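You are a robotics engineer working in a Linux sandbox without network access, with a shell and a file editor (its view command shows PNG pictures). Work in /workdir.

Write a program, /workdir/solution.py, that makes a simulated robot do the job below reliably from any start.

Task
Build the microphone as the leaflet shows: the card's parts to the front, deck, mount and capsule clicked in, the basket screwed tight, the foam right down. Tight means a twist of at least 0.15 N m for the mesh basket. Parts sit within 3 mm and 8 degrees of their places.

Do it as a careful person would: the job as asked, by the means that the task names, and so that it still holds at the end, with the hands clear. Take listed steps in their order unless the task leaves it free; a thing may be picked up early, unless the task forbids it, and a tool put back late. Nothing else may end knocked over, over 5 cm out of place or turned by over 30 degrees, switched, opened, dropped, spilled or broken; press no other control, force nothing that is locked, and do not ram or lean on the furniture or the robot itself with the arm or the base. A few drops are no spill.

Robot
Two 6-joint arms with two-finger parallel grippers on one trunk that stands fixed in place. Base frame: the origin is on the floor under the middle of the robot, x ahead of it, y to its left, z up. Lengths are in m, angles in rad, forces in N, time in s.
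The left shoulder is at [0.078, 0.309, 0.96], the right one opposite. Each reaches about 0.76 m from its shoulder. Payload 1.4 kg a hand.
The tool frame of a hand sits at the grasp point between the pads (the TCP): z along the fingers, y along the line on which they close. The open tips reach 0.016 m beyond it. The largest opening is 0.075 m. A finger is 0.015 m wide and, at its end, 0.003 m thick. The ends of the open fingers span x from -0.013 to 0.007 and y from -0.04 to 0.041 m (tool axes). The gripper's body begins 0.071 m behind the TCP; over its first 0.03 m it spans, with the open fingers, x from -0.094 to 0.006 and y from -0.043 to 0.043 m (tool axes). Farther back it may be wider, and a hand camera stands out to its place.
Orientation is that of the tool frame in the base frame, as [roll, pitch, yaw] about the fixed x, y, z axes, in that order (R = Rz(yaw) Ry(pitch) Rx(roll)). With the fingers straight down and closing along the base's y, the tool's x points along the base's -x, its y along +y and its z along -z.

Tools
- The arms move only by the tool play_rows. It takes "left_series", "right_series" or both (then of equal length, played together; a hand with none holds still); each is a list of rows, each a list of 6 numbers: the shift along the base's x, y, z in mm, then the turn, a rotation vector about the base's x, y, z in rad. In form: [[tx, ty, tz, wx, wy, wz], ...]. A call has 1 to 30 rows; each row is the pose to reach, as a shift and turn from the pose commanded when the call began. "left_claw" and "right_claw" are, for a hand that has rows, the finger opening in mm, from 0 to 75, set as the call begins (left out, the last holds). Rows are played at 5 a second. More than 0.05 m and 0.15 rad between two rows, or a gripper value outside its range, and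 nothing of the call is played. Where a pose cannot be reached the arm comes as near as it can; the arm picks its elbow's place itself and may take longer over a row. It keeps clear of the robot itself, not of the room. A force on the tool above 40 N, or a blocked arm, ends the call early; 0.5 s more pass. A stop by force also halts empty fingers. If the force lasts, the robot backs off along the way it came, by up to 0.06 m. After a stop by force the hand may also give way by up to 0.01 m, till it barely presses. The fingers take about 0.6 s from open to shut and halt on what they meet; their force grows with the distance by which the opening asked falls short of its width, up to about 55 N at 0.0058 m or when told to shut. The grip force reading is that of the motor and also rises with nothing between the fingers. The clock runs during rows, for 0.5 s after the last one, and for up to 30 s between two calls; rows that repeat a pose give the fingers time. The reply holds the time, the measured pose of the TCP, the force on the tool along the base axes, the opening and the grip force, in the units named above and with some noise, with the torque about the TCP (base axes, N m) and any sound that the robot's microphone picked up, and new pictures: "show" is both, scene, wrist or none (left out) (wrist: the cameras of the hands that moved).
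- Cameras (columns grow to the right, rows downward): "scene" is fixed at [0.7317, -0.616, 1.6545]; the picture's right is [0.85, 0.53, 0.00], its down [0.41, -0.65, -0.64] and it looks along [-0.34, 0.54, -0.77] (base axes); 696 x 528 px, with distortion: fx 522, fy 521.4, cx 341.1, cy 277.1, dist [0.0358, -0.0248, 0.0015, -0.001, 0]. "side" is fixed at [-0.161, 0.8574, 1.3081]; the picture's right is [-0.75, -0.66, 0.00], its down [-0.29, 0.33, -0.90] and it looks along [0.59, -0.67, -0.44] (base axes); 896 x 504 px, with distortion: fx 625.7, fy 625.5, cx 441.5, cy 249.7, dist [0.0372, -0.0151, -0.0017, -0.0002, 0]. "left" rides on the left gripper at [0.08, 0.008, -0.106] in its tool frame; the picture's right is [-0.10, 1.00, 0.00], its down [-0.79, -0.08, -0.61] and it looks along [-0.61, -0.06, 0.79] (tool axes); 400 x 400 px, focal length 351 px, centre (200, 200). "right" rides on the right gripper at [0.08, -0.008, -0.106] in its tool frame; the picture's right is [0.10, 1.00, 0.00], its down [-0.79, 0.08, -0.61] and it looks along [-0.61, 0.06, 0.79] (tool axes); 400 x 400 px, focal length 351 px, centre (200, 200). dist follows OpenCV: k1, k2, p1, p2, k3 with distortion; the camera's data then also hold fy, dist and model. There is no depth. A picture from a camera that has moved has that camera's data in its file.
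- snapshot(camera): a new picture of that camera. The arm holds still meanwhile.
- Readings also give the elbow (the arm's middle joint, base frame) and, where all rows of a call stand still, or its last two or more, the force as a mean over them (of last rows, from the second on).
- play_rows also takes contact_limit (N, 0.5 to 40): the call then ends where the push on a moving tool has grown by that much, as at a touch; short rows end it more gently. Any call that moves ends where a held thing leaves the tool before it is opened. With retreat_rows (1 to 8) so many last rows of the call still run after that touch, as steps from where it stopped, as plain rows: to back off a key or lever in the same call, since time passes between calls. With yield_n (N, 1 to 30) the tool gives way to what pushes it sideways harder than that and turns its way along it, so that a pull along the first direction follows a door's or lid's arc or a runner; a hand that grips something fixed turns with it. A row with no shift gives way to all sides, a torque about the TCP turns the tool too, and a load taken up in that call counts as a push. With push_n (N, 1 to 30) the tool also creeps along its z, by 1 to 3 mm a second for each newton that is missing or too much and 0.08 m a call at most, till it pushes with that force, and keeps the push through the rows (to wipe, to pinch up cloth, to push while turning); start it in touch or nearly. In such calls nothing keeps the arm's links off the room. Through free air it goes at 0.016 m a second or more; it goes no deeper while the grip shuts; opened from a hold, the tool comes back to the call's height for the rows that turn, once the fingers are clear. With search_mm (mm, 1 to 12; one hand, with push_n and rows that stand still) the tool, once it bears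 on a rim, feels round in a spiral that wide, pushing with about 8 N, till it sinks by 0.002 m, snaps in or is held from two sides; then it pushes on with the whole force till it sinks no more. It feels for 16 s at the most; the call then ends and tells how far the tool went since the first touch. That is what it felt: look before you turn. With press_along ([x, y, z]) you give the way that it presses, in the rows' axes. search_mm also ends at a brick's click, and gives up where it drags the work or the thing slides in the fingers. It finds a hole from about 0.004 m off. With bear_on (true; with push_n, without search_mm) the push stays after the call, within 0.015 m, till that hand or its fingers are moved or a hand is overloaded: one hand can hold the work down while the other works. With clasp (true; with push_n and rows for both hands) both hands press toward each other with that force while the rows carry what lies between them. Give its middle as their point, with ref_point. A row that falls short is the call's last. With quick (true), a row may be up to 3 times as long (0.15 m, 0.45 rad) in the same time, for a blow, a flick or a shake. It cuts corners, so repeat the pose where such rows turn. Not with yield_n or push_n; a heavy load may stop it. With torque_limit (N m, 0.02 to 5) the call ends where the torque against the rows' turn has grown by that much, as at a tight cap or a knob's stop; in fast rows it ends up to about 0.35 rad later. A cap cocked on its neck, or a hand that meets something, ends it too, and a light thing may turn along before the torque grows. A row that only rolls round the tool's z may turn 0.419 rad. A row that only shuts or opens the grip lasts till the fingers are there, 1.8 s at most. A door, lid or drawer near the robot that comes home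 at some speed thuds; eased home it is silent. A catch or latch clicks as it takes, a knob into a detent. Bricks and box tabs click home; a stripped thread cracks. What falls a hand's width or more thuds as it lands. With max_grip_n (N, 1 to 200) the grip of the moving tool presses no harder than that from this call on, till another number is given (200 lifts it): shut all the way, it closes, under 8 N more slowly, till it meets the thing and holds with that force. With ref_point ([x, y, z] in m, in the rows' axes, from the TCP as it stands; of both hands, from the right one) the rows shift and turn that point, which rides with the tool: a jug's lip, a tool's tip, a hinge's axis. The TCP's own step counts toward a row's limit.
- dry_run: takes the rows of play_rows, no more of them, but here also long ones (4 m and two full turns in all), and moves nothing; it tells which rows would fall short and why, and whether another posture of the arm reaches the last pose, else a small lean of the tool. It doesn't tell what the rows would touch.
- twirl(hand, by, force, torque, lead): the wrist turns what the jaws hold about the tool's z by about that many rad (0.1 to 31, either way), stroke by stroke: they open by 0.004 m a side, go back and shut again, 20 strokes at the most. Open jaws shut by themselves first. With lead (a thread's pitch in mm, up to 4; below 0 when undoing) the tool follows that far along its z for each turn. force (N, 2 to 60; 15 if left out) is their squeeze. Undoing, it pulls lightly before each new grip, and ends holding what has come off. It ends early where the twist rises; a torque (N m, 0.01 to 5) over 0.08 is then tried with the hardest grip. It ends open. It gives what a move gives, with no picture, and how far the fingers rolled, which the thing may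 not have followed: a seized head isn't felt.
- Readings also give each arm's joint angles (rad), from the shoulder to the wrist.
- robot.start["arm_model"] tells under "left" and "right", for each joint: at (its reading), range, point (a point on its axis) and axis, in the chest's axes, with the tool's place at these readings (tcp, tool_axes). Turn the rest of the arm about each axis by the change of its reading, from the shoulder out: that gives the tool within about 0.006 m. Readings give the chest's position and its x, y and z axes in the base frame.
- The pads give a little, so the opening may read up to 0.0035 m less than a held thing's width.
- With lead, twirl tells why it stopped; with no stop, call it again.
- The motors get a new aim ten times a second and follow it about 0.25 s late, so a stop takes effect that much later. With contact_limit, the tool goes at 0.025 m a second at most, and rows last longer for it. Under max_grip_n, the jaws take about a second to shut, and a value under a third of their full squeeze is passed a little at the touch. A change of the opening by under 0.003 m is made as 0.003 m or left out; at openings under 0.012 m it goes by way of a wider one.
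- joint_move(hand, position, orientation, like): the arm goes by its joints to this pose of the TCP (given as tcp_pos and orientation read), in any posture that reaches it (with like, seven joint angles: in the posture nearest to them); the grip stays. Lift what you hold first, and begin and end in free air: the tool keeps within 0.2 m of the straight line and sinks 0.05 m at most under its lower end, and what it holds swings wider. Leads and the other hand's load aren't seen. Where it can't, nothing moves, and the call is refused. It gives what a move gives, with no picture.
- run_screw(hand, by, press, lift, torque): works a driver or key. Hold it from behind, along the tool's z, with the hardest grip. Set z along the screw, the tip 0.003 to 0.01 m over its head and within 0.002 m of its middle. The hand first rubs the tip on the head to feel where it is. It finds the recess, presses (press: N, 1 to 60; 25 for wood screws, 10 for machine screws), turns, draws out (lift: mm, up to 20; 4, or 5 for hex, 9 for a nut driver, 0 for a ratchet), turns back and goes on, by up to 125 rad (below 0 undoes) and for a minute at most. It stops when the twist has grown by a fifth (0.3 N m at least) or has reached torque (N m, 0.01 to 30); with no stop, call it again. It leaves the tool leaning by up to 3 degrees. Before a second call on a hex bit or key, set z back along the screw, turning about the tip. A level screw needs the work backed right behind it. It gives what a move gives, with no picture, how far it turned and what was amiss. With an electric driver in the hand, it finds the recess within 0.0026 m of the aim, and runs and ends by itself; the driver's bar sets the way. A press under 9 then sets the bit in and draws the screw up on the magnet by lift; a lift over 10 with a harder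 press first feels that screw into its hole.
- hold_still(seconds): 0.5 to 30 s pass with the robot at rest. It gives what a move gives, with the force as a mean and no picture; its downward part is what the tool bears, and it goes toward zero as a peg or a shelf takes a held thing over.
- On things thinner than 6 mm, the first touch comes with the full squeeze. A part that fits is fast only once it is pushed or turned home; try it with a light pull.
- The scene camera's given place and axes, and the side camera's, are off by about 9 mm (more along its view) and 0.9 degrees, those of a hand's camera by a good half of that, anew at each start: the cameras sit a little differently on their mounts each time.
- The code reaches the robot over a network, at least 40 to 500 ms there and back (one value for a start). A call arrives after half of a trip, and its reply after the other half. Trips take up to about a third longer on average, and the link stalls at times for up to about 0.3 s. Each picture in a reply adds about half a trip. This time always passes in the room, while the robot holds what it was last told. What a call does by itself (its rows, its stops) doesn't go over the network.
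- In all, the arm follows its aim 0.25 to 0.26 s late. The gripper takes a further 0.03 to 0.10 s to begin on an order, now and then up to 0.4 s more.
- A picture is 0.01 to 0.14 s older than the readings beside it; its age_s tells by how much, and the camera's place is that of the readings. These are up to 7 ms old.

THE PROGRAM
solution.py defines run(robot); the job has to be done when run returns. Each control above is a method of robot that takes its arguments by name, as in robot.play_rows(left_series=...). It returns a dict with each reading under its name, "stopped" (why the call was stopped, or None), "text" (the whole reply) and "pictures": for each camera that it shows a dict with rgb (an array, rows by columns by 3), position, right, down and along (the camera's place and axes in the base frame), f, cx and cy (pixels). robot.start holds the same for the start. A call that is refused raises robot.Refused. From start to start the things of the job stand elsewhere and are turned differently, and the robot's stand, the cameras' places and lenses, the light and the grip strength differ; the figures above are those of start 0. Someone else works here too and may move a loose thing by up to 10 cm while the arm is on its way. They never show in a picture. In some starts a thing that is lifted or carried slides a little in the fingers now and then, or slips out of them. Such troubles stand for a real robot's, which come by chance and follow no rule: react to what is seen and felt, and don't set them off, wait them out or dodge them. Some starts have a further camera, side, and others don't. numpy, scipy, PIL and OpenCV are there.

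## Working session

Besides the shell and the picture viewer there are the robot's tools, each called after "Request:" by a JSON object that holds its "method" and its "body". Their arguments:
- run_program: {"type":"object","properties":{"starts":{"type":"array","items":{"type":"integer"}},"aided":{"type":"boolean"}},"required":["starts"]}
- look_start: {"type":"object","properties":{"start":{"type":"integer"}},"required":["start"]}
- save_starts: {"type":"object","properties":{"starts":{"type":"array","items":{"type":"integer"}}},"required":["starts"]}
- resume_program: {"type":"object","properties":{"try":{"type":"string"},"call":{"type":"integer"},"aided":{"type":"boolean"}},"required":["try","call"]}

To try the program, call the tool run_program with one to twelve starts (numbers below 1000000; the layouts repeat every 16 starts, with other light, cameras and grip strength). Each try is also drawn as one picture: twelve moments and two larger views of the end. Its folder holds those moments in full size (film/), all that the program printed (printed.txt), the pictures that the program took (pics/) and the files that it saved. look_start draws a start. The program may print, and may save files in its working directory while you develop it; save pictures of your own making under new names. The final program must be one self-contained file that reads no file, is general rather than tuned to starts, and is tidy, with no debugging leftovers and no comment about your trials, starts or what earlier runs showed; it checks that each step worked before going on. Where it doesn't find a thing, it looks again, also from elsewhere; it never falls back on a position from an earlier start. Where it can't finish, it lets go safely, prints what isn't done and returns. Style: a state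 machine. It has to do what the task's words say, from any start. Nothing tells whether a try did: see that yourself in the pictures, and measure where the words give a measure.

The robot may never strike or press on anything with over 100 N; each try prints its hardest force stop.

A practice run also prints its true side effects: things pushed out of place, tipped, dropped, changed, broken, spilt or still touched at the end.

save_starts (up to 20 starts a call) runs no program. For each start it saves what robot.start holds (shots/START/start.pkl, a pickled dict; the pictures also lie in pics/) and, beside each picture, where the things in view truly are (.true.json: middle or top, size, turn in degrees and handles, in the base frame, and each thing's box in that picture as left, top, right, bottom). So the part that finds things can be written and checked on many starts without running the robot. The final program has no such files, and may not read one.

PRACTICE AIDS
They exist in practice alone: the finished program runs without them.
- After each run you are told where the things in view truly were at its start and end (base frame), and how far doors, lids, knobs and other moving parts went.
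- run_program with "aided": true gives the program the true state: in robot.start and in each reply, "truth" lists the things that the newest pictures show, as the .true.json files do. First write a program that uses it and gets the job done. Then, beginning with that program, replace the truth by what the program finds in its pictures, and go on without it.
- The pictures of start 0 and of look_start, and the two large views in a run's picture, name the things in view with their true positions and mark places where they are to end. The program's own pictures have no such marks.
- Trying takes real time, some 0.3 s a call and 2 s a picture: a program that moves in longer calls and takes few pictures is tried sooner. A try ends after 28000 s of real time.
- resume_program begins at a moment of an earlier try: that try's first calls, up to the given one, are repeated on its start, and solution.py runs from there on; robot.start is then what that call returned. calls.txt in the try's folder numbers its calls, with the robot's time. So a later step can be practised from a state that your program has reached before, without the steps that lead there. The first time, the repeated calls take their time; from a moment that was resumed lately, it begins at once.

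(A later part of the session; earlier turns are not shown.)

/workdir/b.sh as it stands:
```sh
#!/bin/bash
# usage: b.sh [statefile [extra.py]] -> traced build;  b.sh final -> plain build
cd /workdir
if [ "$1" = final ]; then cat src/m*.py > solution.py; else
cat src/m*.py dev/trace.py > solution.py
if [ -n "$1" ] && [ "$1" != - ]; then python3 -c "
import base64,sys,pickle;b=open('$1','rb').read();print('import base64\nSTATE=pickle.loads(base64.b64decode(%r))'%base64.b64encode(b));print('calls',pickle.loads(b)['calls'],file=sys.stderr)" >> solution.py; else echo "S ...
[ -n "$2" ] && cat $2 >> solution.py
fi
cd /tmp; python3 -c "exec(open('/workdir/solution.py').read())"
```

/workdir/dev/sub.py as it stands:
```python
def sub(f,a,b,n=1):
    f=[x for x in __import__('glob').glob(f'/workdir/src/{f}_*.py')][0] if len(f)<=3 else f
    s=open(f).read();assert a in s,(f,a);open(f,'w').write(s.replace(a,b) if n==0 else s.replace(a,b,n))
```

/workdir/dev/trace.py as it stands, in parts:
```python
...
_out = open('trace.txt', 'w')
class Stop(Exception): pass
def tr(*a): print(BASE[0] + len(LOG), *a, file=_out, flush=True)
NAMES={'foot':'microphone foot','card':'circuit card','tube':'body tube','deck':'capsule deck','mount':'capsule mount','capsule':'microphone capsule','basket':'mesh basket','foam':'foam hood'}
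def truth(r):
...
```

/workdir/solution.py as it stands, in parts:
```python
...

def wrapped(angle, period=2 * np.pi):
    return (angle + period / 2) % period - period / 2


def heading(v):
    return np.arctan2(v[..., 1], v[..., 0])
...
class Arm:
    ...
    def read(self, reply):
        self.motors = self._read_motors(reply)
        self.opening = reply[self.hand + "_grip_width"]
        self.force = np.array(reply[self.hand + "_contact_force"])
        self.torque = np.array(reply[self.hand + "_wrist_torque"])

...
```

```bash
cd /workdir; cp -r src /tmp/src_066; cat src/m7_find.py
```

```text
# ----------------------------------------------------------------------------- finding things

COLOUR_LOW, COLOUR_STEP = np.array([-1.5, -1.9, -2.7, 0]), np.array([0.1, 0.1, 0.3, 0.06])
COLOUR_BINS = (34, 32, 14, 7)
COARSE_PIXELS = np.stack(np.meshgrid(np.arange(0, 400, 2), np.arange(0, LOWEST_ROW, 2)), -1)
SIGHT_LINES = unit(np.array([v for v in itertools.product(range(-2, 3), repeat=3) if np.abs(v).max() == 2]))
DEVICE_TOP, UPRIGHT_BONUS, CLEAR_TWIN = 0.836, 0.05, 400
AT_REST = np.array([0.004, 0.004, 0.0004, 0.004, 0.004, 0.08])
IN_NEST = np.array([0.001, 0.001, 0.0005, 0.02, 0.02, 0.03])
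LEANING = np.array([0.003, 0.003, 0.002, 0.08, 0.08, 0.08])


@functools.cache
def surface(shape, count=400):
    """Evenly spread points on a shape with their normals and materials, the sight lines open to them, and its area."""
    triangles, normals = (np.vstack([getattr(solid, name) for solid in shape.solids]) for name in ("triangles", "facing"))
    materials = np.concatenate([np.full(len(solid.facing), solid.material) for solid in shape.solids])
    areas = np.cumsum(norm(np.cross(triangles[:, 1] - triangles[:, 0], triangles[:, 2] - triangles[:, 0])) / 2)
    which, a, b = Halton(3, seed=0).random(3 * count).T
    which = np.searchsorted(areas, which * areas[-1])
    points = np.einsum("kn,nkj->nj", [1 - np.sqrt(a), np.sqrt(a) * b, np.sqrt(a) * (1 - b)], triangles[which])
    bare = ~np.any([solid.contains(points + normals[which] * 1e-5) for solid in shape.solids], 0)
    points, which = points[bare][:count], which[bare][:count]
    eyes = shape.centre + SIGHT_LINES * 10 * shape.radius
    open_ = [(cast(points - eye, [(shape, frame(-eye))])[0] > 0.999) | (((eye - points) * normals[which]).sum(1) < 0)
             for eye in eyes]
    return np.float32(points), np.float32(normals[which]), materials[which], np.array(open_), areas[-1] * bare.mean()


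def colour_density(colours, material):
    """How likely these colours are on a material, which a sheen may make paler and lighter."""
    plain, spread = np.float32(COLOURS[MATERIALS[material]])
    sheen = plain * np.float32([0.55, 0.55, 1, 1]) + np.float32([0, 0, 0.4, 0])
    return sum(0.036 * share / spread.prod() * (1 + (((colours - middle) / spread) ** 2).sum(-1) / 5) ** -4.5
               for share, middle in ((0.8, plain), (0.2, sheen)))


class Evidence:
    """How much likelier some views get when a shape is added to the things that are already placed."""

    def __init__(self, views, things):
        self.views = views
        self.eyes = np.array([view.camera.pose() for view in views])
        colours = np.array([view.colours[:LOWEST_ROW] for view in views])
        cells = np.clip(((colours - COLOUR_LOW) / COLOUR_STEP).astype(int), 0, np.array(COLOUR_BINS) - 1)
        cells = np.ravel_multi_index(np.moveaxis(cells, -1, 0), COLOUR_BINS)
        counts = np.bincount(cells.ravel(), minlength=np.prod(COLOUR_BINS)).reshape(COLOUR_BINS) / cells.size
        self.colours = colours
        self.common = np.float32(gaussian_filter(counts, 0.6).ravel() / COLOUR_STEP.prod() + 0.003)[cells]
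        self.depth, self.usual = np.full(cells.shape, np.inf, np.float32), self.common.copy()
        self._odds = {}
        for k, view in enumerate(views):
            self._paint(k, [*things, *view.fingers])

    def _paint(self, k, things):
        view = self.views[k]
        depth, _, material, _ = cast(view.rays(COARSE_PIXELS.reshape(-1, 2)), scene_in(view, things))
        depth, material = (a.reshape(COARSE_PIXELS.shape[:2]).repeat(2, 0).repeat(2, 1) for a in (depth, material))
        front = depth < self.depth[k]
        self.depth[k][front], self.usual[k][front] = depth[front], self.common[k][front]
        for kind in set(np.unique(material[front])) - {0}:
            where = front & (material == kind)
            self.usual[k][where] = (self.common[k][where] + colour_density(self.colours[k][where], kind)) / 2

    def add(self, thing):
        for k in range(len(self.views)):
            self._paint(k, [thing])
        self._odds = {}

    def odds(self, shape):
        """For each view and each of the shape's materials, the log odds of every pixel; and those materials."""
        if shape not in self._odds:
            kinds = np.unique([solid.material for solid in shape.solids])
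            ratios = [colour_density(self.colours, kind) / self.usual for kind in kinds if kind]
            ratios = [np.max(ratios, 0).clip(min=1)] * (0 in kinds) + ratios
            self._odds = {shape: (np.log(np.clip(np.stack(ratios, 1), 0.1, 12)), kinds)}
        return self._odds[shape]

    def guess(self, shape, poses, count, leniency=0):
        """The log odds of a shape in many poses, reckoned from so many points of its surface; each pixel gains the leniency."""
        points, normals, materials, open_, area = surface(shape)
        points, normals, count = points[:count], normals[:count], min(count, len(points))
        odds, kinds = self.odds(shape)
        layer = np.searchsorted(kinds, materials[:count]) * odds[0, 0].size
        total = np.zeros(len(poses))
        for k, view in enumerate(self.views):
            local = np.float32(inverse(self.eyes[k]) @ poses)
            middle = transform(local, shape.centre)
            rows = np.nonzero((np.abs(middle[:, :2]).max(1) < 0.57 * middle[:, 2] + shape.radius) & (middle[:, 2] > 0.03))[0]
            local = local[rows]
            eye = inverse(local)[:, :3, 3]
            x, y, z = np.moveaxis(local[:, :3, :3] @ points.T + local[:, :3, 3:], 1, 0)
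            z = np.maximum(z, 0.02)
            u, v = (np.rint(a / z * np.float32(view.focal) + np.float32(c)).astype(np.int32) for a, c in zip((x, y), view.centre))
            shown = (u >= 0) & (u < 400) & (v >= 0) & (v < LOWEST_ROW)
            pixel = (v * 400 + u) * shown
            shown &= open_[((eye - shape.centre) @ SIGHT_LINES.T).argmax(1), :count] & (z < self.depth[k].take(pixel) + 0.004)
            size = np.maximum(np.float32(eye) @ normals.T - (points * normals).sum(1), 0) / (z * z * z)
            total[rows] += ((odds[k].take(pixel + layer) + leniency) * size * shown).sum(1) * view.focal ** 2 * area / count
        return total

    def weigh(self, shape, pose):
        """The log odds of a shape in one pose, and the number of pixels that it shows with, for each view."""
        odds, kinds = self.odds(shape)
        result = np.zeros((len(self.views), 2))
        for k, view in enumerate(self.views):
            local = inverse(self.eyes[k]) @ pose
            corners = view.project(transform(local, shape.corners))
            low, high = (np.clip(c, 0, (400, LOWEST_ROW)).astype(int) for c in (corners.min(0), corners.max(0) + 1))
            step = 1 + int(np.sqrt((high - low).prod()) / 70)
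            u, v = grid(*(np.arange(a, b, step) for a, b in zip(low, high)))
            depth, _, material, _ = cast(view.rays(np.c_[u, v]), [(shape, local)])
            shown = depth < self.depth[k, v, u] + 0.004
            result[k] = np.array([odds[k, np.searchsorted(kinds, material[shown]), v[shown], u[shown]].sum(), shown.sum()]) * step ** 2
        return result.T

    def darkness(self, mark, poses):
        """How much the pictures speak for a dark mark in each of these poses, in pixels."""
        total = np.zeros(len(poses))
        for k, view in enumerate(self.views):
            local = transform(inverse(self.eyes[k]) @ poses, mark.points)
            pixels, middle = view.project(local), local.mean(1)
            shown = (view.shows(pixels) & (local[..., 2] < read_pixels(self.depth[k].clip(max=9), pixels) + 0.004)).all(1)
            facing = np.maximum(-((poses[:, :3, 2] @ self.eyes[k][:3, :3]) * middle).sum(1), 0)
            contrast = read_pixels(np.ascontiguousarray(view.colours[..., 2]), pixels) @ mark.weights
            total += shown * mark.area * facing * view.focal ** 2 / middle[:, 2] ** 3 * (contrast / mark.contrast - 0.5)
        return total

    def climb(self, shape, poses, spread, rounds, count, constrain=lambda poses: poses):
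        """Improve each pose by ever smaller random nudges. Returns them, best first."""
        random = np.random.default_rng(0)
        for scale in np.geomspace(1, 0.2, rounds):
            nudges = random.normal(size=(12, len(poses), 6)) * spread * scale
            nudges[0] = 0
            trials = constrain(nudged(poses @ frame(shape.centre), nudges) @ frame(-shape.centre))
            scores = self.guess(shape, trials.reshape(-1, 4, 4), count).reshape(len(nudges), -1)
            poses = trials[scores.argmax(0), np.arange(len(poses))]
        return poses[np.argsort(-scores.max(0))]


def distinct(poses, turns, pivot, apart, angle, count):
    """The first few poses that differ from each other by a shift of the pivot or by a turn."""
    chosen = []
    while len(poses) and len(chosen) < count:
        chosen.append(poses[0])
        alike = np.einsum("nij,tij->nt", poses[:, :3, :3], (poses[0] @ turns)[:, :3, :3]).max(1) >= 1 + 2 * np.cos(angle) - 1e-9
        poses = poses[~alike | (norm(transform(poses, pivot) - transform(poses[0], pivot)) > apart)]
    return np.array(chosen)


def attitudes(part, rests):
    """The different poses at the origin that these rests of a part come to, turned all round."""
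    poses = np.vstack([turned(Z, ALL_ROUND) @ rest for rest in rests])
    return distinct(poses, part.turns, ORIGIN, 0.1, 0.3, len(poses))


class Sighting(NamedTuple):
    """A pose with its log odds, its size in pixels and the share of its edges that the pictures have."""
    pose: np.ndarray
    odds: float
    size: float
    agreement: float

    def is_sure(self):
        return self.agreement > 0.58 and self.odds > 0.1 * self.size > 15

    def merit(self):
        return (max(self.odds, 0) + 0.3 * self.size) * self.agreement ** 1.5


class Finder:
    """Finds where a part lies on the bench, from some views."""

    def __init__(self, views, things, shelves):
        self.views, self.things, self.shelves = views, list(things), shelves
        self.evidence = Evidence(views, things)

    def ground(self, points):
        """The height of what lies under these points."""
        height = np.full(points.shape[:-1], TABLE)
        for shelf in self.shelves:
            over = shelf.distance(points * [1, 1, 0] + Z * shelf.pose[2, 3]) < 0
            height[over] = np.maximum(height[over], shelf.top())
        return height

    def grounded(self, shape, poses):
        points = transform(poses, shape.outer)
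        return shifted(poses, Z * (self.ground(points) - points[..., 2]).max(-1)[..., None])

    def overlap(self, shape, poses):
        """The share of a shape that would lie inside the things already placed, in each pose."""
        points = transform(poses, (surface(shape)[0][:12] + shape.centre) / 2)
        inside = np.zeros(points.shape[:-1], bool)
        for thing in self.things:
            local = transform(inverse(thing.pose()), points)
            near = norm(local - thing.shape.centre) < thing.shape.radius
            inside[near] |= np.any([solid.contains(local[near]) for solid in thing.shape.solids], 0)
        return inside.mean(-1)

    def candidates(self, part, low, high):
        """Likely poses of a part whose middle lies between two corners on the ground."""
        shape, evidence = part.shape, self.evidence
        step = np.clip(shape.radius / 3.5, 0.006, 0.02)
        x, y = grid(*(np.arange(a, b + step, step) for a, b in zip(low, high)))
        places = np.c_[x, y, 0 * x]
        places = frame(places + Z * self.ground(places)[:, None])
        ways = attitudes(part, [*part.rests, *part.leans])
        poses = places[:, None] @ ways[np.random.default_rng(0).integers(len(ways), size=(len(x), 2))]
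        poses = poses.reshape(-1, 4, 4)
        poses = poses[np.argsort(-evidence.guess(shape, poses, 16, 0.7))[:1500]]
        poses = poses[np.lexsort([-evidence.guess(shape, poses, 64, 0.7), self.overlap(shape, poses) > 0.25])]
        peaks = transform(distinct(poses, part.turns, shape.centre, shape.radius, np.pi, 3), shape.centre)
        poses = (frame(peaks * [1, 1, 0])[:, None] @ ways).reshape(-1, 4, 4)
        ground = functools.partial(self.grounded, shape)
        poses = evidence.climb(shape, poses, [step, step, 0, 0, 0, 0.25], 6, 100, ground)
        poses = poses[np.argsort(self.overlap(shape, poses) > 0.25, kind="stable")]
        level = distinct(poses, part.turns, shape.centre, 0.008, 0.6, 4)
        level = evidence.climb(shape, np.array([*level, swivelled(shape, level[0])]), [0.003, 0.003, 0, 0, 0, 0.12], 8, 400, ground)
        leaning = evidence.climb(shape, np.vstack([level, level]), [0.004, 0.004, 0, 0.25, 0.25, 0.2], 14, 300, ground)
        return level, distinct(leaning, part.turns, shape.centre, 0.008, 0.4, 3)

    def refine(self, shape, pose, spread, stages=(7, 4, 2.5)):
        """The sighting that fits the edges best, near a pose."""
        shown = self.evidence.weigh(shape, pose)[1]
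        thing = loose(pose, shape, spread, pivot=shape.centre)
        sights = [(self.views[k], [thing], [*self.things, *self.views[k].fingers]) for k in np.argsort(-shown)[:5] if shown[k]]
        fit = Fit(sights, thing.unknowns, stages)
        odds, size = self.evidence.weigh(shape, thing.pose()).sum(1)
        return Sighting(rigid(thing.pose()), odds, size, fit.agreement(thing)[0])

    def find(self, part, low, high, nests=()):
        """The best sighting of a part between two corners on the ground, or in one of its nests."""
        level, leaning = self.candidates(part, low, high)
        options = [self.refine(part.shape, pose, AT_REST) for pose in level]
        options += [self.refine(part.shape, pose, IN_NEST) for pose in (self.likeliest(part, nests) if len(nests) else ())]
        best = max(options, key=Sighting.merit)
        tilted = [self.refine(part.shape, pose, LEANING) for pose in leaning]
        tilted += [self.refine(part.shape, s.pose @ twin, LEANING) for s in tilted for twin in part.twins]
        tilted = [s for s in tilted if abs((self.grounded(part.shape, s.pose) - s.pose)[2, 3]) < 0.004]
        tilted = max(tilted, key=lambda s: s.merit() * (1 + UPRIGHT_BONUS * s.pose[2, 2]), default=best)
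        askew = np.abs(tilted.pose[2, :3] - best.pose[2, :3]).max() > 0.07
        best = tilted if askew and tilted.merit() > 1.04 * best.merit() else best
        if part.mark:
            return best._replace(pose=self.by_mark(part, best.pose))
        if part.ends and part.ends.evidence(self.views, self.things, best.pose) < -CLEAR_ENDS:
            pose = self.grounded(part.shape, best.pose @ part.ends.flip)
            return self.refine(part.shape, pose, LEANING if askew else AT_REST, (14, 7, 4, 2.5))
        return best

    def by_mark(self, part, pose):
        """Of the poses that look alike but for the part's mark, the one with the mark where the pictures have it."""
        poses = pose @ part.mark.turns
        return poses[self.evidence.darkness(part.mark, poses).argmax()]

    def likeliest(self, part, poses):
        """A few different ones of these poses that suit the colours in the pictures best."""
        poses = poses[np.argsort(-self.evidence.guess(part.shape, poses, 200))]
        return distinct(poses, part.turns, part.shape.centre, 0.003, 0.12, 5)

    def reversals(self, part, pose):
        """Those twins of a part's pose that suit the colours in the pictures clearly better."""
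        own, *others = (self.evidence.weigh(part.shape, pose @ twin)[0].sum() for twin in (np.eye(4), *part.twins))
        return [twin for twin, odds in zip(part.twins, others) if odds > own + CLEAR_TWIN]

    def find_leaflet(self, board):
        """The best sighting of the leaflet, which stands beside the board."""
        def best_near(poses):
            return max((self.refine(LEAFLET, pose, [0.02, 0.02, 0, 0, 0, 0.04], (20, 14, 9, 5, 2.5)) for pose in poses),
                       key=lambda sighting: sighting.agreement ** 6 * sighting.size)

        x, y, side = grid((-0.03, 0.015, 0.06), np.arange(0.47, 0.72, 0.025), (-1, 1))
        rough = best_near(board @ frame(np.c_[x, side * y, 0 * x + TABLE - MAT])).pose
        x, yaw = grid((-0.02, 0, 0.02), (-0.06, 0, 0.06))
        return best_near(rough @ frame(X * x[:, None], about(Z, yaw)))

    def devices(self, board):
        """Blocks that cover whatever stands behind the board, from where the bare table ends."""
        xs, ys = np.arange(0.114, 0.22, 0.003), np.arange(-0.47, 0.48, 0.02)
        y, x = grid(ys, xs)
        points = transform(board, np.c_[x, y, 0 * x + TABLE - MAT])
        bare, seen = np.zeros((2, len(x)))
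        for view, eye, depth in zip(self.views, self.evidence.eyes, self.evidence.depth):
            local = transform(inverse(eye), points)
            pixels = view.project(local)[:, None]
            shown = view.shows(pixels)[:, 0] & (local[:, 2] > 0) & (read_pixels(depth.clip(max=9), pixels)[:, 0] > local[:, 2])
            weight = shown * (eye[0, 3] < points[:, 0]) / local[:, 2] ** 2
            bare += weight * view.likeness(np.full(len(x), MATERIALS.index("table")), pixels)[:, 0]
            seen += weight
        taken = ((bare + 1) / (seen + 2) < 0.35).reshape(len(ys), len(xs))
        taken = taken & np.c_[taken[:, 2:], np.ones((len(ys), 2), bool)]
        taken[:, -1] = True
        known = (seen.reshape(taken.shape) > 0).mean(1) > 0.5
        blocks = []
        for low, high in itertools.pairwise((-1, -0.3, -0.15, 0, 0.15, 0.3, 1)):
            near = known & (ys > low - 0.08) & (ys < high + 0.08)
            front = np.percentile(xs[taken.argmax(1)][near], 25) if near.sum() > 2 else xs[0]
            blocks.append(box_between((front - 0.007, low - 0.01, -0.05), (0.6, high + 0.01, DEVICE_TOP - MAT), board))
        return blocks

    def accept(self, shape, pose):
        self.things.append(fixed(pose, shape))
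        self.evidence.add(self.things[-1])
```

```bash
cd /workdir; ./b.sh final; grep -n "#" solution.py | grep -v "# ------" ; grep -nE "open\(|print\(|truth|pickle|import " solution.py; python3 - <<'E'
import ast,re,collections
s=open('/workdir/solution.py').read()
t=ast.parse(s)
names=[]
for n in ast.walk(t):
    if isinstance(n,(ast.FunctionDef,ast.ClassDef)): names.append(n.name)
for n in t.body:
    if isinstance(n,ast.Assign):
        for x in ast.walk(n.targets[0]):
            if isinstance(x,ast.Name): names.append(x.id)
words=collections.Counter(re.findall(r'\w+',s))
print('unused:',[n for n in names if words[n]<2])
print(max(map(len,s.splitlines())), len(s.splitlines()))
attrs=set(re.findall(r'self\.(\w+)',s)); print('attr once:',[a for a in attrs if words[a]<2])
E
```

```text
188:HOISTING = 1.28  # what the joints' friction makes of a weight that is being raised
190:# What the readings leave out: joint offsets, the shoulder's and the camera's seats, and sag.
629:# Colours as log(red/green), log(blue/green), log(brightness) and local contrast, taken against
630:# the mat's colour: their middle and their spread.
754:# A part's frame sits in the middle of its bottom, with z up and its front toward -y.
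6:import collections
7:import contextlib
8:import copy
9:import enum
10:import functools
11:import itertools
12:import re
13:from typing import NamedTuple
15:import cv2
16:import numpy as np
17:from scipy.ndimage import gaussian_filter
18:from scipy.sparse.csgraph import dijkstra
19:from scipy.spatial import ConvexHull
20:from scipy.spatial.distance import cdist
21:from scipy.stats.qmc import Halton
2863:                print(f"{state.value}: {trouble}")
2865:        print(self.outcome())
unused: ['wrapped']
141 3023
attr once: []
```

```bash
cd /workdir; python3 - <<'E'
exec(open('dev/sub.py').read())
w='''def wrapped(angle, period=2 * np.pi):
    return (angle + period / 2) % period - period / 2


'''
sub('m1',w,'')
s=open('dev/trace.py').read()
open('dev/trace.py','w').write(s.replace("class Stop(Exception): pass\n","class Stop(Exception): pass\ndef wrapped(angle, period=2 * np.pi): return (angle + period / 2) % period - period / 2\n",1))
E
./b.sh final; grep -c wrapped solution.py; md5sum solution.py; cp solution.py /tmp/final_067.py; cp -r src /tmp/src_067
```

```text
0
7376adc825a8339e911acd142d67332b  solution.py
```

Request:
{"method": "run_program", "body": {"starts": [141,142,143,144,145,146]}}

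```text
start 141: the program ran to its end; ended at 1478 s after 630 calls; force stops 0; side effects: none; picture: runs/067_start141/film.png
truly, at the start (base frame, m): microphone foot middle [0.443, 0.024, 0.833], turned -2.0 degrees; circuit card middle [0.393, 0.122, 0.774], turned -153.0 degrees; body tube middle [0.405, 0.391, 0.785], turned -176.0 degrees; foam hood middle [0.31, -0.168, 0.799], turned 141.0 degrees; capsule deck middle [0.477, 0.26, 0.78], turned -83.0 degrees; capsule mount middle [0.372, 0.265, 0.783], turned -90.0 degrees; microphone capsule middle [0.375, -0.085, 0.794], turned -90.0 degrees; mesh basket middle [0.488, -0.068, 0.792], turned 79.0 degrees; microphone kit board middle [0.419, 0.046, 0.779], turned -90.0 degrees; disc writer verify button middle [0.58, -0.353, 0.802], slid to -0.0 (shut 0.0, open 0.002); cassette deck power switch middle [0.609, 0.21, 0.835], turned to 0.0 degrees (shut 0.0, open 50.0); drum sampler erase button middle [0.585, -0.525, 0.807], slid to -0.0 (shut 0.0, open 0.002); cassette deck rewind button middle [0.595, 0.135, 0.826], slid to -0.0 (shut 0.0, open 0.002); cable tester test button middle [0.592, 0.395, 0.807], slid to -0.0 (shut 0.0, open 0.002); cassette deck play button middle [0.595, 0.095, 0.826], slid to -0.0 (shut 0.0, open 0.002); disc writer write button middle [0.58, -0.237, 0.802], slid to -0.0 (shut 0.0, open 0.002)
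truly, at the end (base frame, m): microphone foot middle [0.384, 0.001, 0.833], turned 89.0 degrees; circuit card middle [0.39, 0.001, 0.856], turned 89.0 degrees; body tube middle [0.384, 0.001, 0.857], turned -26.0 degrees; foam hood middle [0.385, 0.001, 0.955], turned -163.0 degrees; capsule deck middle [0.384, 0.001, 0.902], turned -93.0 degrees; capsule mount middle [0.384, 0.001, 0.916], turned -89.0 degrees; microphone capsule middle [0.384, 0.001, 0.944], turned -90.0 degrees; mesh basket middle [0.384, 0.001, 0.942], turned -163.0 degrees; microphone leaflet middle [0.41, 0.62, 0.893], turned -92.0 degrees; disc writer verify button middle [0.58, -0.353, 0.802], slid to -0.0 (shut 0.0, open 0.002); cable tester test button middle [0.592, 0.395, 0.807], slid to -0.0 (shut 0.0, open 0.002); disc writer write button middle [0.58, -0.237, 0.802], slid to -0.0 (shut 0.0, open 0.002); drum sampler erase button middle [0.585, -0.525, 0.807], slid to -0.0 (shut 0.0, open 0.002); cassette deck power switch middle [0.609, 0.21, 0.835], turned to 0.0 degrees (shut 0.0, open 50.0); drum sampler play button middle [0.615, -0.525, 0.807], slid to -0.0 (shut 0.0, open 0.002); microphone kit board middle [0.419, 0.046, 0.779], turned -90.0 degrees
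truly, parts that move: disc writer verify button slides from 0 (shut) to 2 (open) mm: -0 at the start, -0 to -0 on the way, -0 at the end; cassette deck power switch turns from 0 (shut) to 50 (open) degrees: 0 at the start, 0 to 0 on the way, 0 at the end; drum sampler erase button slides from 0 (shut) to 2 (open) mm: -0 at the start, -0 to -0 on the way, -0 at the end; cassette deck rewind button slides from 0 (shut) to 2 (open) mm: -0 at the start, -0 to -0 on the way, -0 at the end; cable tester test button slides from 0 (shut) to 2 (open) mm: -0 at the start, -0 to -0 on the way, -0 at the end; cassette deck play button slides from 0 (shut) to 2 (open) mm: -0 at the start, -0 to -0 on the way, -0 at the end; disc writer write button slides from 0 (shut) to 2 (open) mm: -0 at the start, -0 to -0 on the way, -0 at the end; cassette deck forward button slides from 0 (shut) to 2 (open) mm: -0 at the start, -0 to -0 on the way, -0 at the end
The microphone is built.

start 142: the program ran to its end; ended at 1614 s after 644 calls; force stops 0; side effects: none; picture: runs/067_start142/film.png
truly, at the start (base frame, m): microphone foot middle [0.376, -0.085, 0.833], turned 110.0 degrees; circuit card middle [0.351, 0.038, 0.787], turned 129.0 degrees; body tube middle [0.454, 0.033, 0.809], turned -91.0 degrees; foam hood middle [0.339, -0.35, 0.801], turned 80.0 degrees; capsule deck middle [0.451, 0.118, 0.78], turned -91.0 degrees; capsule mount middle [0.366, 0.12, 0.783], turned -91.0 degrees; microphone capsule middle [0.359, -0.23, 0.794], turned -91.0 degrees; mesh basket middle [0.45, -0.212, 0.792], turned 111.0 degrees; microphone kit board middle [0.407, -0.101, 0.779], turned -91.0 degrees; cassette deck dub button middle [0.595, -0.125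, 0.826], slid to -0.0 (shut 0.0, open 0.002); cassette deck stop button middle [0.595, -0.085, 0.826], slid to -0.0 (shut 0.0, open 0.002); cassette deck input knob middle [0.61, -0.195, 0.831], turned to 162.0 degrees (shut 0.0, open 270.0); cassette deck forward button middle [0.595, -0.045, 0.826], slid to -0.0 (shut 0.0, open 0.002); cassette deck play button middle [0.595, -0.005, 0.826], slid to -0.0 (shut 0.0, open 0.002); cassette deck rewind button middle [0.595, 0.035, 0.826], slid to -0.0 (shut 0.0, open 0.002); cassette deck power switch middle [0.609, 0.11, 0.835], turned to 0.0 degrees (shut 0.0, open 50.0)
truly, at the end (base frame, m): microphone foot middle [0.372, -0.072, 0.833], turned 87.0 degrees; circuit card middle [0.378, -0.072, 0.856], turned 87.0 degrees; body tube middle [0.372, -0.072, 0.857], turned -40.0 degrees; foam hood middle [0.372, -0.071, 0.955], turned 54.0 degrees; capsule deck middle [0.372, -0.072, 0.902], turned -94.0 degrees; capsule mount middle [0.372, -0.072, 0.916], turned -92.0 degrees; microphone capsule middle [0.372, -0.072, 0.944], turned -93.0 degrees; mesh basket middle [0.372, -0.072, 0.942], turned 145.0 degrees; microphone leaflet middle [0.416, 0.537, 0.893], turned -95.0 degrees; disc writer write button middle [0.58, -0.337, 0.802], slid to -0.0 (shut 0.0, open 0.002); disc writer verify button middle [0.58, -0.453, 0.802], slid to -0.0 (shut 0.0, open 0.002); microphone kit board middle [0.407, -0.101, 0.779], turned -91.0 degrees; cable tester test button middle [0.592, 0.295, 0.807], slid to -0.0 (shut 0.0, open 0.002); red test lead first plug middle [0.57, 0.466, 0.766], turned 180.0 degrees; adapter drawer middle [0.482, 0.462, 0.638], slid to 0.0 (shut 0.0, open 0.336); cassette deck input knob middle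 [0.61, -0.195, 0.831], turned to 162.0 degrees (shut 0.0, open 270.0)
truly, parts that move: cassette deck dub button slides from 0 (shut) to 2 (open) mm: -0 at the start, -0 to -0 on the way, -0 at the end; cassette deck stop button slides from 0 (shut) to 2 (open) mm: -0 at the start, -0 to -0 on the way, -0 at the end; cassette deck input knob turns from 0 (shut) to 270 (open) degrees: 162 at the start, 162 to 162 on the way, 162 at the end; cassette deck forward button slides from 0 (shut) to 2 (open) mm: -0 at the start, -0 to -0 on the way, -0 at the end; cassette deck play button slides from 0 (shut) to 2 (open) mm: -0 at the start, -0 to -0 on the way, -0 at the end; cassette deck rewind button slides from 0 (shut) to 2 (open) mm: -0 at the start, -0 to -0 on the way, -0 at the end; cassette deck power switch turns from 0 (shut) to 50 (open) degrees: 0 at the start, 0 to 0 on the way, 0 at the end; disc writer write button slides from 0 (shut) to 2 (open) mm: -0 at the start, -0 to -0 on the way, -0 at the end
The microphone is built.

start 143: the program ran to its end; ended at 1760 s after 776 calls; force stops 0; side effects: none; picture: runs/067_start143/film.png
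truly, at the start (base frame, m): microphone foot middle [0.51, 0.096, 0.833], turned -158.0 degrees; circuit card middle [0.411, 0.161, 0.802], turned -91.0 degrees; body tube middle [0.497, 0.361, 0.8], turned -69.0 degrees; foam hood middle [0.501, -0.222, 0.801], turned -153.0 degrees; capsule deck middle [0.503, 0.25, 0.78], turned -91.0 degrees; capsule mount middle [0.412, 0.259, 0.774], turned 131.0 degrees; microphone capsule middle [0.426, -0.073, 0.774], turned 76.0 degrees; mesh basket middle [0.511, -0.078, 0.792], turned 8.0 degrees; microphone kit board middle [0.46, 0.03, 0.779], turned -91.0 degrees; disc writer verify button middle [0.63, -0.353, 0.802], slid to -0.0 (shut 0.0, open 0.002); cassette deck power switch middle [0.659, 0.21, 0.835], turned to 0.0 degrees (shut 0.0, open 50.0); cassette deck rewind button middle [0.645, 0.135, 0.826], slid to -0.0 (shut 0.0, open 0.002); drum sampler erase button middle [0.635, -0.525, 0.807], slid to -0.0 (shut 0.0, open 0.002); cassette deck play button middle [0.645, 0.095, 0.826], slid to -0.0 (shut 0.0, open 0.002); cable tester test button middle [0.642, 0.395, 0.807], slid to -0.0 (shut 0.0, open 0.002); disc writer write button middle [0.63, -0.237, 0.802], slid to -0.0 (shut 0.0, open 0.002)
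truly, at the end (base frame, m): microphone foot middle [0.426, 0.032, 0.833], turned -93.0 degrees; circuit card middle [0.42, 0.032, 0.856], turned -93.0 degrees; body tube middle [0.426, 0.032, 0.857], turned 138.0 degrees; foam hood middle [0.427, 0.032, 0.955], turned -153.0 degrees; capsule deck middle [0.426, 0.032, 0.902], turned -94.0 degrees; capsule mount middle [0.426, 0.032, 0.916], turned 85.0 degrees; microphone capsule middle [0.426, 0.032, 0.944], turned 86.0 degrees; mesh basket middle [0.426, 0.032, 0.942], turned -161.0 degrees; microphone leaflet middle [0.47, 0.622, 0.893], turned -87.0 degrees; disc writer verify button middle [0.63, -0.353, 0.802], slid to -0.0 (shut 0.0, open 0.002); cable tester test button middle [0.642, 0.395, 0.807], slid to -0.0 (shut 0.0, open 0.002)
truly, parts that move: disc writer verify button slides from 0 (shut) to 2 (open) mm: -0 at the start, -0 to -0 on the way, -0 at the end; cassette deck power switch turns from 0 (shut) to 50 (open) degrees: 0 at the start, 0 to 0 on the way, 0 at the end; cassette deck rewind button slides from 0 (shut) to 2 (open) mm: -0 at the start, -0 to -0 on the way, -0 at the end; drum sampler erase button slides from 0 (shut) to 2 (open) mm: -0 at the start, -0 to -0 on the way, -0 at the end; cassette deck play button slides from 0 (shut) to 2 (open) mm: -0 at the start, -0 to -0 on the way, -0 at the end; cable tester test button slides from 0 (shut) to 2 (open) mm: -0 at the start, -0 to -0 on the way, -0 at the end; disc writer write button slides from 0 (shut) to 2 (open) mm: -0 at the start, -0 to -0 on the way, -0 at the end; cassette deck forward button slides from 0 (shut) to 2 (open) mm: -0 at the start, -0 to -0 on the way, -0 at the end
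choose: the basket is not where it was expected
The microphone is built.

start 144: the program ran to its end; ended at 1807 s after 759 calls; force stops 0; side effects: none; picture: runs/067_start144/film.png
truly, at the start (base frame, m): microphone foot middle [0.458, -0.132, 0.833], turned 5.0 degrees; circuit card middle [0.49, -0.023, 0.774], turned -39.0 degrees; body tube middle [0.601, 0.015, 0.809], turned -53.0 degrees; foam hood middle [0.554, -0.372, 0.801], turned -170.0 degrees; capsule deck middle [0.546, 0.101, 0.78], turned -88.0 degrees; capsule mount middle [0.461, 0.097, 0.783], turned -88.0 degrees; microphone capsule middle [0.475, -0.252, 0.794], turned -88.0 degrees; mesh basket middle [0.577, -0.267, 0.792], turned 13.0 degrees; microphone leaflet middle [0.516, 0.506, 0.893], turned -86.0 degrees; red test lead first plug middle [0.67, 0.416, 0.766], turned 180.0 degrees
truly, at the end (base frame, m): microphone foot middle [0.481, -0.151, 0.833], turned 90.0 degrees; circuit card middle [0.486, -0.151, 0.856], turned 90.0 degrees; body tube middle [0.48, -0.152, 0.857], turned -7.0 degrees; foam hood middle [0.482, -0.152, 0.955], turned -162.0 degrees; capsule deck middle [0.481, -0.152, 0.902], turned -89.0 degrees; capsule mount middle [0.481, -0.152, 0.916], turned -91.0 degrees; microphone capsule middle [0.481, -0.152, 0.944], turned -91.0 degrees; mesh basket middle [0.481, -0.152, 0.942], turned 76.0 degrees; microphone leaflet middle [0.516, 0.506, 0.893], turned -86.0 degrees; microphone kit board middle [0.514, -0.121, 0.779], turned -88.0 degrees
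truly, parts that move: cassette deck power switch turns from 0 (shut) to 50 (open) degrees: 0 at the start, 0 to 0 on the way, 0 at the end; cassette deck rewind button slides from 0 (shut) to 2 (open) mm: -0 at the start, -0 to -0 on the way, -0 at the end; cassette deck play button slides from 0 (shut) to 2 (open) mm: -0 at the start, -0 to -0 on the way, -0 at the end; cable tester test button slides from 0 (shut) to 2 (open) mm: -0 at the start, -0 to -0 on the way, -0 at the end; cassette deck dub button slides from 0 (shut) to 2 (open) mm: -0 at the start, -0 to -0 on the way, -0 at the end; cassette deck stop button slides from 0 (shut) to 2 (open) mm: -0 at the start, -0 to -0 on the way, -0 at the end; cassette deck forward button slides from 0 (shut) to 2 (open) mm: -0 at the start, -0 to -0 on the way, -0 at the end; cassette deck input knob turns from 0 (shut) to 270 (open) degrees: 162 at the start, 162 to 162 on the way, 162 at the end
insert: a move ended early (stopped in row 8 (right hand): the held thing left the tool; the commanded pose is now the measured one)
The microphone is built.

start 145: the program ran to its end; ended at 1739 s after 729 calls; force stops 0; side effects: none; picture: runs/067_start145/film.png
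truly, at the start (base frame, m): microphone foot middle [0.489, 0.031, 0.833], turned -15.0 degrees; circuit card middle [0.495, 0.178, 0.774], turned 69.0 degrees; body tube middle [0.437, 0.233, 0.809], turned -11.0 degrees; foam hood middle [0.483, -0.203, 0.801], turned -51.0 degrees; capsule deck middle [0.591, 0.204, 0.78], turned -103.0 degrees; capsule mount middle [0.486, 0.225, 0.783], turned -92.0 degrees; microphone capsule middle [0.474, -0.125, 0.794], turned -92.0 degrees; mesh basket middle [0.573, -0.114, 0.792], turned 99.0 degrees; microphone kit board middle [0.523, 0.003, 0.779], turned -92.0 degrees; microphone leaflet middle [0.539, 0.558, 0.893], turned -88.0 degrees; cable tester test button middle [0.692, 0.295, 0.807], slid to -0.0 (shut 0.0, open 0.002); cassette deck power switch middle [0.709, 0.11, 0.835], turned to 0.0 degrees (shut 0.0, open 50.0); disc writer verify button middle [0.68, -0.453, 0.802], slid to -0.0 (shut 0.0, open 0.002)
truly, at the end (base frame, m): microphone foot middle [0.485, -0.011, 0.833], turned 86.0 degrees; circuit card middle [0.491, -0.011, 0.856], turned 86.0 degrees; body tube middle [0.485, -0.011, 0.857], turned -99.0 degrees; foam hood middle [0.486, -0.011, 0.955], turned -8.0 degrees; capsule deck middle [0.485, -0.011, 0.902], turned -93.0 degrees; capsule mount middle [0.485, -0.011, 0.916], turned -91.0 degrees; microphone capsule middle [0.485, -0.011, 0.944], turned -93.0 degrees; mesh basket middle [0.485, -0.011, 0.942], turned -164.0 degrees; microphone leaflet middle [0.539, 0.558, 0.893], turned -88.0 degrees
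truly, parts that move: cable tester test button slides from 0 (shut) to 2 (open) mm: -0 at the start, -0 to -0 on the way, -0 at the end; cassette deck power switch turns from 0 (shut) to 50 (open) degrees: 0 at the start, 0 to 0 on the way, 0 at the end; disc writer verify button slides from 0 (shut) to 2 (open) mm: -0 at the start, -0 to -0 on the way, -0 at the end; cassette deck rewind button slides from 0 (shut) to 2 (open) mm: -0 at the start, -0 to -0 on the way, -0 at the end; cassette deck play button slides from 0 (shut) to 2 (open) mm: -0 at the start, -0 to -0 on the way, -0 at the end; cassette deck forward button slides from 0 (shut) to 2 (open) mm: -0 at the start, -0 to -0 on the way, -0 at the end; cassette deck stop button slides from 0 (shut) to 2 (open) mm: -0 at the start, -0 to -0 on the way, -0 at the end; cassette deck dub button slides from 0 (shut) to 2 (open) mm: -0 at the start, -0 to -0 on the way, -0 at the end
take: the fingers do not get round the capsule
The microphone is built.

start 146: the program ran to its end; ended at 1779 s after 746 calls; force stops 0; side effects: none; picture: runs/067_start146/film.png
truly, at the start (base frame, m): microphone foot middle [0.479, 0.009, 0.833], turned 154.0 degrees; circuit card middle [0.399, 0.129, 0.802], turned -90.0 degrees; body tube middle [0.54, 0.362, 0.786], turned -1.0 degrees; foam hood middle [0.487, -0.21, 0.801], turned 17.0 degrees; capsule deck middle [0.49, 0.218, 0.78], turned -90.0 degrees; capsule mount middle [0.405, 0.218, 0.783], turned -90.0 degrees; microphone capsule middle [0.419, -0.163, 0.774], turned -123.0 degrees; mesh basket middle [0.493, -0.137, 0.804], turned -90.0 degrees; microphone kit board middle [0.449, -0.002, 0.779], turned -90.0 degrees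; disc writer verify button middle [0.63, -0.403, 0.802], slid to -0.0 (shut 0.0, open 0.002); cassette deck power switch middle [0.659, 0.16, 0.835], turned to 0.0 degrees (shut 0.0, open 50.0); cassette deck rewind button middle [0.645, 0.085, 0.826], slid to -0.0 (shut 0.0, open 0.002); cassette deck play button middle [0.645, 0.045, 0.826], slid to -0.0 (shut 0.0, open 0.002); disc writer write button middle [0.63, -0.287, 0.802], slid to -0.0 (shut 0.0, open 0.002); drum sampler erase button middle [0.635, -0.575, 0.807], slid to -0.0 (shut 0.0, open 0.002); cassette deck forward button middle [0.645, 0.005, 0.826], slid to -0.0 (shut 0.0, open 0.002)
truly, at the end (base frame, m): microphone foot middle [0.417, 0.0, 0.833], turned -92.0 degrees; circuit card middle [0.411, -0.001, 0.856], turned -92.0 degrees; body tube middle [0.417, -0.001, 0.857], turned 120.0 degrees; foam hood middle [0.416, -0.001, 0.955], turned 0.0 degrees; capsule deck middle [0.417, 0.0, 0.902], turned -92.0 degrees; capsule mount middle [0.417, 0.0, 0.916], turned -94.0 degrees; microphone capsule middle [0.417, 0.0, 0.944], turned 84.0 degrees; mesh basket middle [0.417, 0.0, 0.942], turned -90.0 degrees; microphone leaflet middle [0.465, 0.574, 0.893], turned -94.0 degrees; disc writer verify button middle [0.63, -0.403, 0.802], slid to -0.0 (shut 0.0, open 0.002); cable tester test button middle [0.642, 0.345, 0.807], slid to -0.0 (shut 0.0, open 0.002); disc writer write button middle [0.63, -0.287, 0.802], slid to -0.0 (shut 0.0, open 0.002)
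truly, parts that move: disc writer verify button slides from 0 (shut) to 2 (open) mm: -0 at the start, -0 to -0 on the way, -0 at the end; cassette deck power switch turns from 0 (shut) to 50 (open) degrees: 0 at the start, 0 to 0 on the way, 0 at the end; cassette deck rewind button slides from 0 (shut) to 2 (open) mm: -0 at the start, -0 to -0 on the way, -0 at the end; cassette deck play button slides from 0 (shut) to 2 (open) mm: -0 at the start, -0 to -0 on the way, -0 at the end; disc writer write button slides from 0 (shut) to 2 (open) mm: -0 at the start, -0 to -0 on the way, -0 at the end; drum sampler erase button slides from 0 (shut) to 2 (open) mm: -0 at the start, -0 to -0 on the way, -0 at the end; cassette deck forward button slides from 0 (shut) to 2 (open) mm: -0 at the start, -0 to -0 on the way, -0 at the end; cable tester test button slides from 0 (shut) to 2 (open) mm: -0 at the start, -0 to -0 on the way, -0 at the end
The microphone is built.
```

```bash
cd /workdir; ls runs/067_start144; ls runs/067_start144/film runs/067_start144/pics | head -30; tail -5 runs/067_start144/calls.txt | cut -c1-400; grep -n -i -E "left the tool|heard|snap|pop|thud" runs/067_start144/calls.txt | cut -c1-200 | head; cat dev/twist.py
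```

```text
calls.txt
film
film.png
pics
printed.txt
solution.py
runs/067_start144/film:
00_0s.png
01_57s.png
02_96s.png
03_190s.png
04_302s.png
05_421s.png
06_649s.png
07_847s.png
08_1042s.png
09_1284s.png
10_1502s.png
11_1807s.png

runs/067_start144/pics:
000_left.json
000_left.png
000_right.json
000_right.png
000_scene.json
000_scene.png
000_side.json
000_side.png
007_left.json
007_left.png
011_right.json
011_right.png
017_left.json
017_left.png
019_left.json
755 1792.0 s play_rows
756 1793.2 s play_rows
757 1798.0 s play_rows
758 1799.0 s play_rows
759 1806.9 s play_rows
"""usage: twist.py RUNPREFIX: upright torque read in the last steps of the final stroke, and the basket's true turn"""
import pickle,sys,glob,re,numpy as np
for f in sorted(glob.glob(f'/workdir/runs/{sys.argv[1]}*/trace.txt')):
    m=re.findall(r'(\d+)\s+stroke \S+ True',open(f).read())
    if not m: continue
    d=pickle.load(open(f.replace('trace.txt','log.pkl'),'rb'));n=int(m[-1])-d['base'];out=[]
    for l in d['log'][n-16:n]:
        h='left' if 'left_series' in l['args'] else 'right';r=l['reply']
        if h+'_series' in l['args'] and h+'_claw' not in l['args'] and r[h+'_gripper_force']>5: out.append(r[h+'_wrist_torque'][2])
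    print(f.split('/')[-2],out)
print([t for t in r['truth'] if 'basket' in t['name']] if r.get('truth') else '')
```

View /workdir/runs/067_start144/film.png

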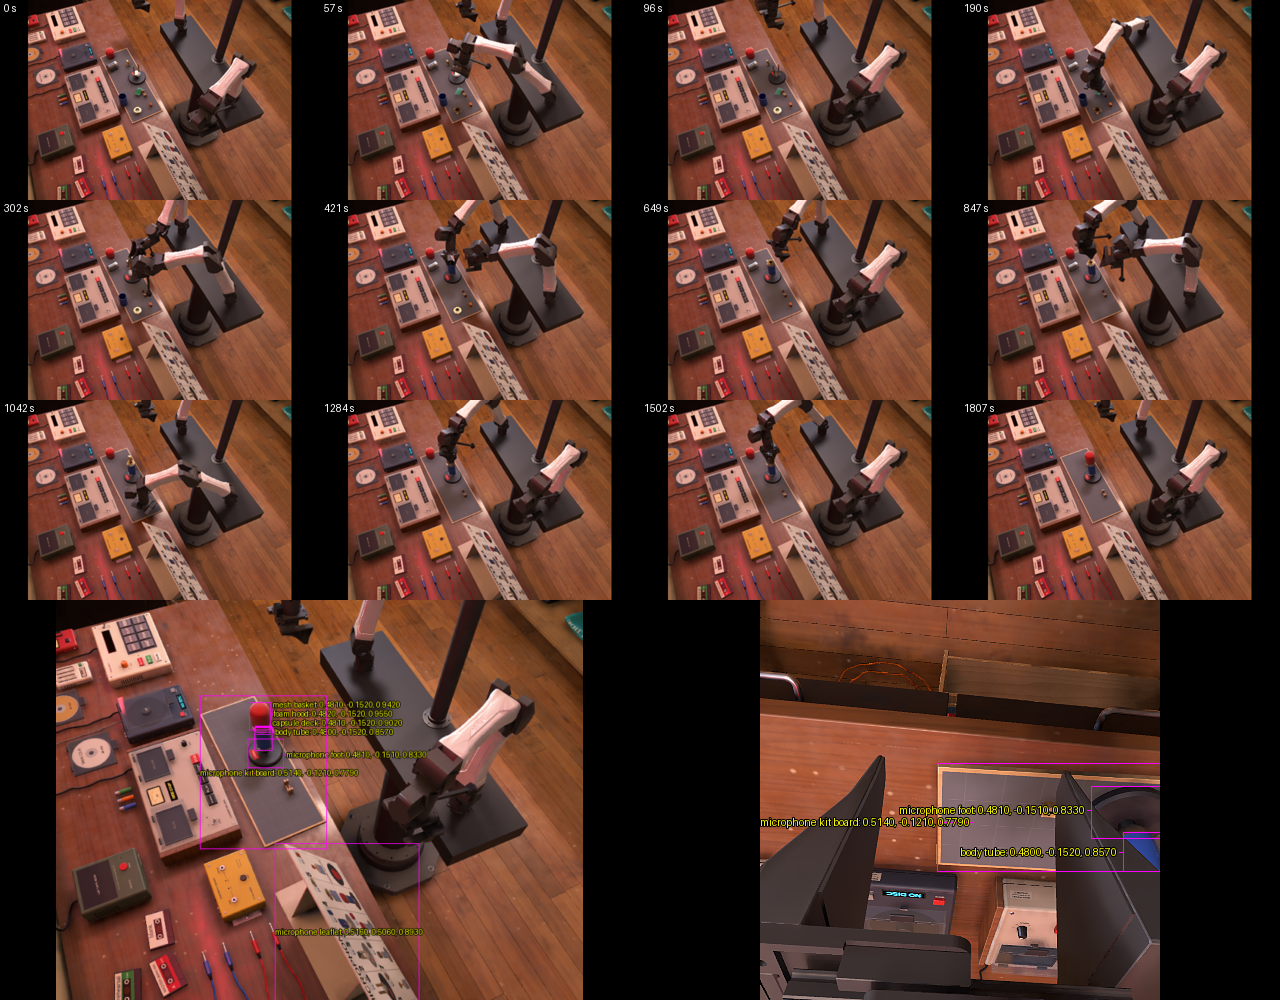

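```bash
cd /workdir; for s in 143 144 145; do echo $s; ls runs/067_start$s/pics | grep png | sed 's/_left.png/L/;s/_right.png/R/' | tr '\n' ' '; echo; grep joint_move runs/067_start$s/calls.txt | cut -d' ' -f1 | tr '\n' ' '; echo; done; cat dev/pics.py
```

```text
143
000L 000R 000_scene.png 000_side.png 006L 010R 015L 018L 020L 023L 026L 031R 034R 037R 039R 042R 049L 089L 093L 094L 107L 107R 119L 119R 129L 129R 136L 136R 142L 142R 160L 163L 176L 176R 179L 179R 189L 189R 201L 201R 203L 203R 214L 218L 235L 235R 237L 237R 250L 252L 256L 273L 273R 275L 275R 285L 285R 296L 299L 334L 339R 357R 364R 367R 382L 382R 387L 387R 389L 389R 399L 402L 427L 431R 440L 442L 447R 449R 451R 456R 468R 476R 479R 483R 501L 501R 506L 506R 516L 516R 519L 519R 530L 530R 540L 544L 769L 772R 794L 794R 799L 799R 804L 804R 814L 814R 824L 824R 836L 
1 2 37 49 67 85 98 112 125 129 146 160 175 190 208 224 239 254 268 288 298 310 325 339 360 376 387 410 424 439 453 468 482 486 510 527 545 563 581 599 614 629 644 673 690 705 721 735 749 762 
144
000L 000R 000_scene.png 000_side.png 007L 011R 017L 019L 023L 025L 029L 033R 036R 039R 042R 045R 049R 079R 083R 100R 108R 114R 131L 131R 141L 141R 152R 156R 175L 175R 180L 180R 184L 184R 189L 189R 201L 201R 203L 203R 205L 205R 215L 215R 223R 228R 254L 256L 261R 263R 266R 288L 288R 293L 293R 304R 307R 325R 328R 349L 349R 358L 358R 376R 380R 398L 398R 400L 400R 404L 404R 407L 407R 420R 423R 426R 439R 445R 452L 455L 483L 483R 490L 490R 499L 499R 510L 510R 520L 520R 532L 532R 542L 542R 553R 556R 765R 767R 768R 797L 797R 805L 805R 813L 813R 821R 
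1 2 36 56 70 85 98 113 128 139 143 158 173 188 201 207 229 242 258 276 290 304 324 339 347 356 371 385 409 421 435 449 462 475 491 496 520 540 560 580 599 619 636 648 678 698 713 725 731 746 
145
000L 000R 000_scene.png 000_side.png 008L 012R 018L 021L 024L 027L 030L 034R 036R 039R 042R 045R 053L 080L 084L 086L 104L 113L 118L 140L 140R 145L 145R 156L 156R 171R 177L 190L 190R 202L 202R 206L 206R 217L 217R 226R 230L 252L 252R 262L 262R 276R 282L 301L 301R 306L 306R 325R 329R 353L 355L 360R 362R 366R 380L 380R 390L 390R 405R 407R 412R 413R 438L 438R 447L 447R 460L 460R 465L 465R 473R 478L 750R 752R 771L 771R 776L 776R 778L 778R 789R 
1 2 35 48 62 76 91 104 119 132 140 151 165 179 196 209 224 239 252 274 283 296 318 334 350 352 369 381 395 408 432 444 457 471 485 498 512 526 540 554 568 582 596 610 624 638 668 682 688 702 707 723 
"""usage: pics.py RUN a b [cols scale]: montage of the wrist pictures of these calls -> /tmp/m.png"""
import pickle,sys,numpy as np,cv2
d=pickle.load(open(f'/workdir/runs/{sys.argv[1]}/log.pkl','rb'));ims=[]
for i in range(int(sys.argv[2]),int(sys.argv[3])+1):
    for h,p in (d['log'][i-1-d['base']]['reply'].get('pictures') or {}).items():
        im=cv2.rotate((255*(p['rgb'][:330,:,::-1]/255.)**.7).astype(np.uint8),cv2.ROTATE_180);cv2.putText(im,f'{i}{h[0]}',(4,14),0,.5,(0,255,255),1);ims.append(im)
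c=int(sys.argv[4]) if len(sys.argv)>4 else min(3,len(ims));s=float(sys.argv[5]) if len(sys.argv)>5 else 1
ims+=[ims[0]*0]*(-len(ims)%c);cv2.imwrite('/tmp/m.png',cv2.resize(np.vstack([np.hstack(ims[k:k+c]) for k in range(0,len(ims),c)]),None,fx=s,fy=s,interpolation=cv2.INTER_AREA if s<1 else cv2.INTER_CUBIC))
```

```bash
cd /workdir; cat > dev/pp.py <<'E'
"""usage: pp.py cols scale RUN:NNNh ...: montage of saved wrist pictures -> /tmp/m.png"""
import sys,cv2,numpy as np
ims=[]
for a in sys.argv[3:]:
    run,rest=a.split(':')
    for p in rest.split(','):
        im=cv2.imread(f"/workdir/runs/{run}/pics/{p[:-1]}_{'left' if p[-1]=='L' else 'right'}.png")
        im=cv2.rotate((255*(im[:330]/255.)**.7).astype(np.uint8),cv2.ROTATE_180);cv2.putText(im,run[-3:]+' '+p,(4,16),0,.6,(0,255,255),2);ims.append(im)
c,s=int(sys.argv[1]),float(sys.argv[2]);ims+=[ims[0]*0]*(-len(ims)%c)
cv2.imwrite('/tmp/m.png',cv2.resize(np.vstack([np.hstack(ims[k:k+c]) for k in range(0,len(ims),c)]),None,fx=s,fy=s,interpolation=cv2.INTER_AREA))
E
python3 dev/pp.py 5 0.8 067_start143:427L,431R,442L,456R,468R 067_start144:228R,254L,263R,266R,288L 067_start145:329R,353L,362R,366R,380L
```

```text
(no output)
```

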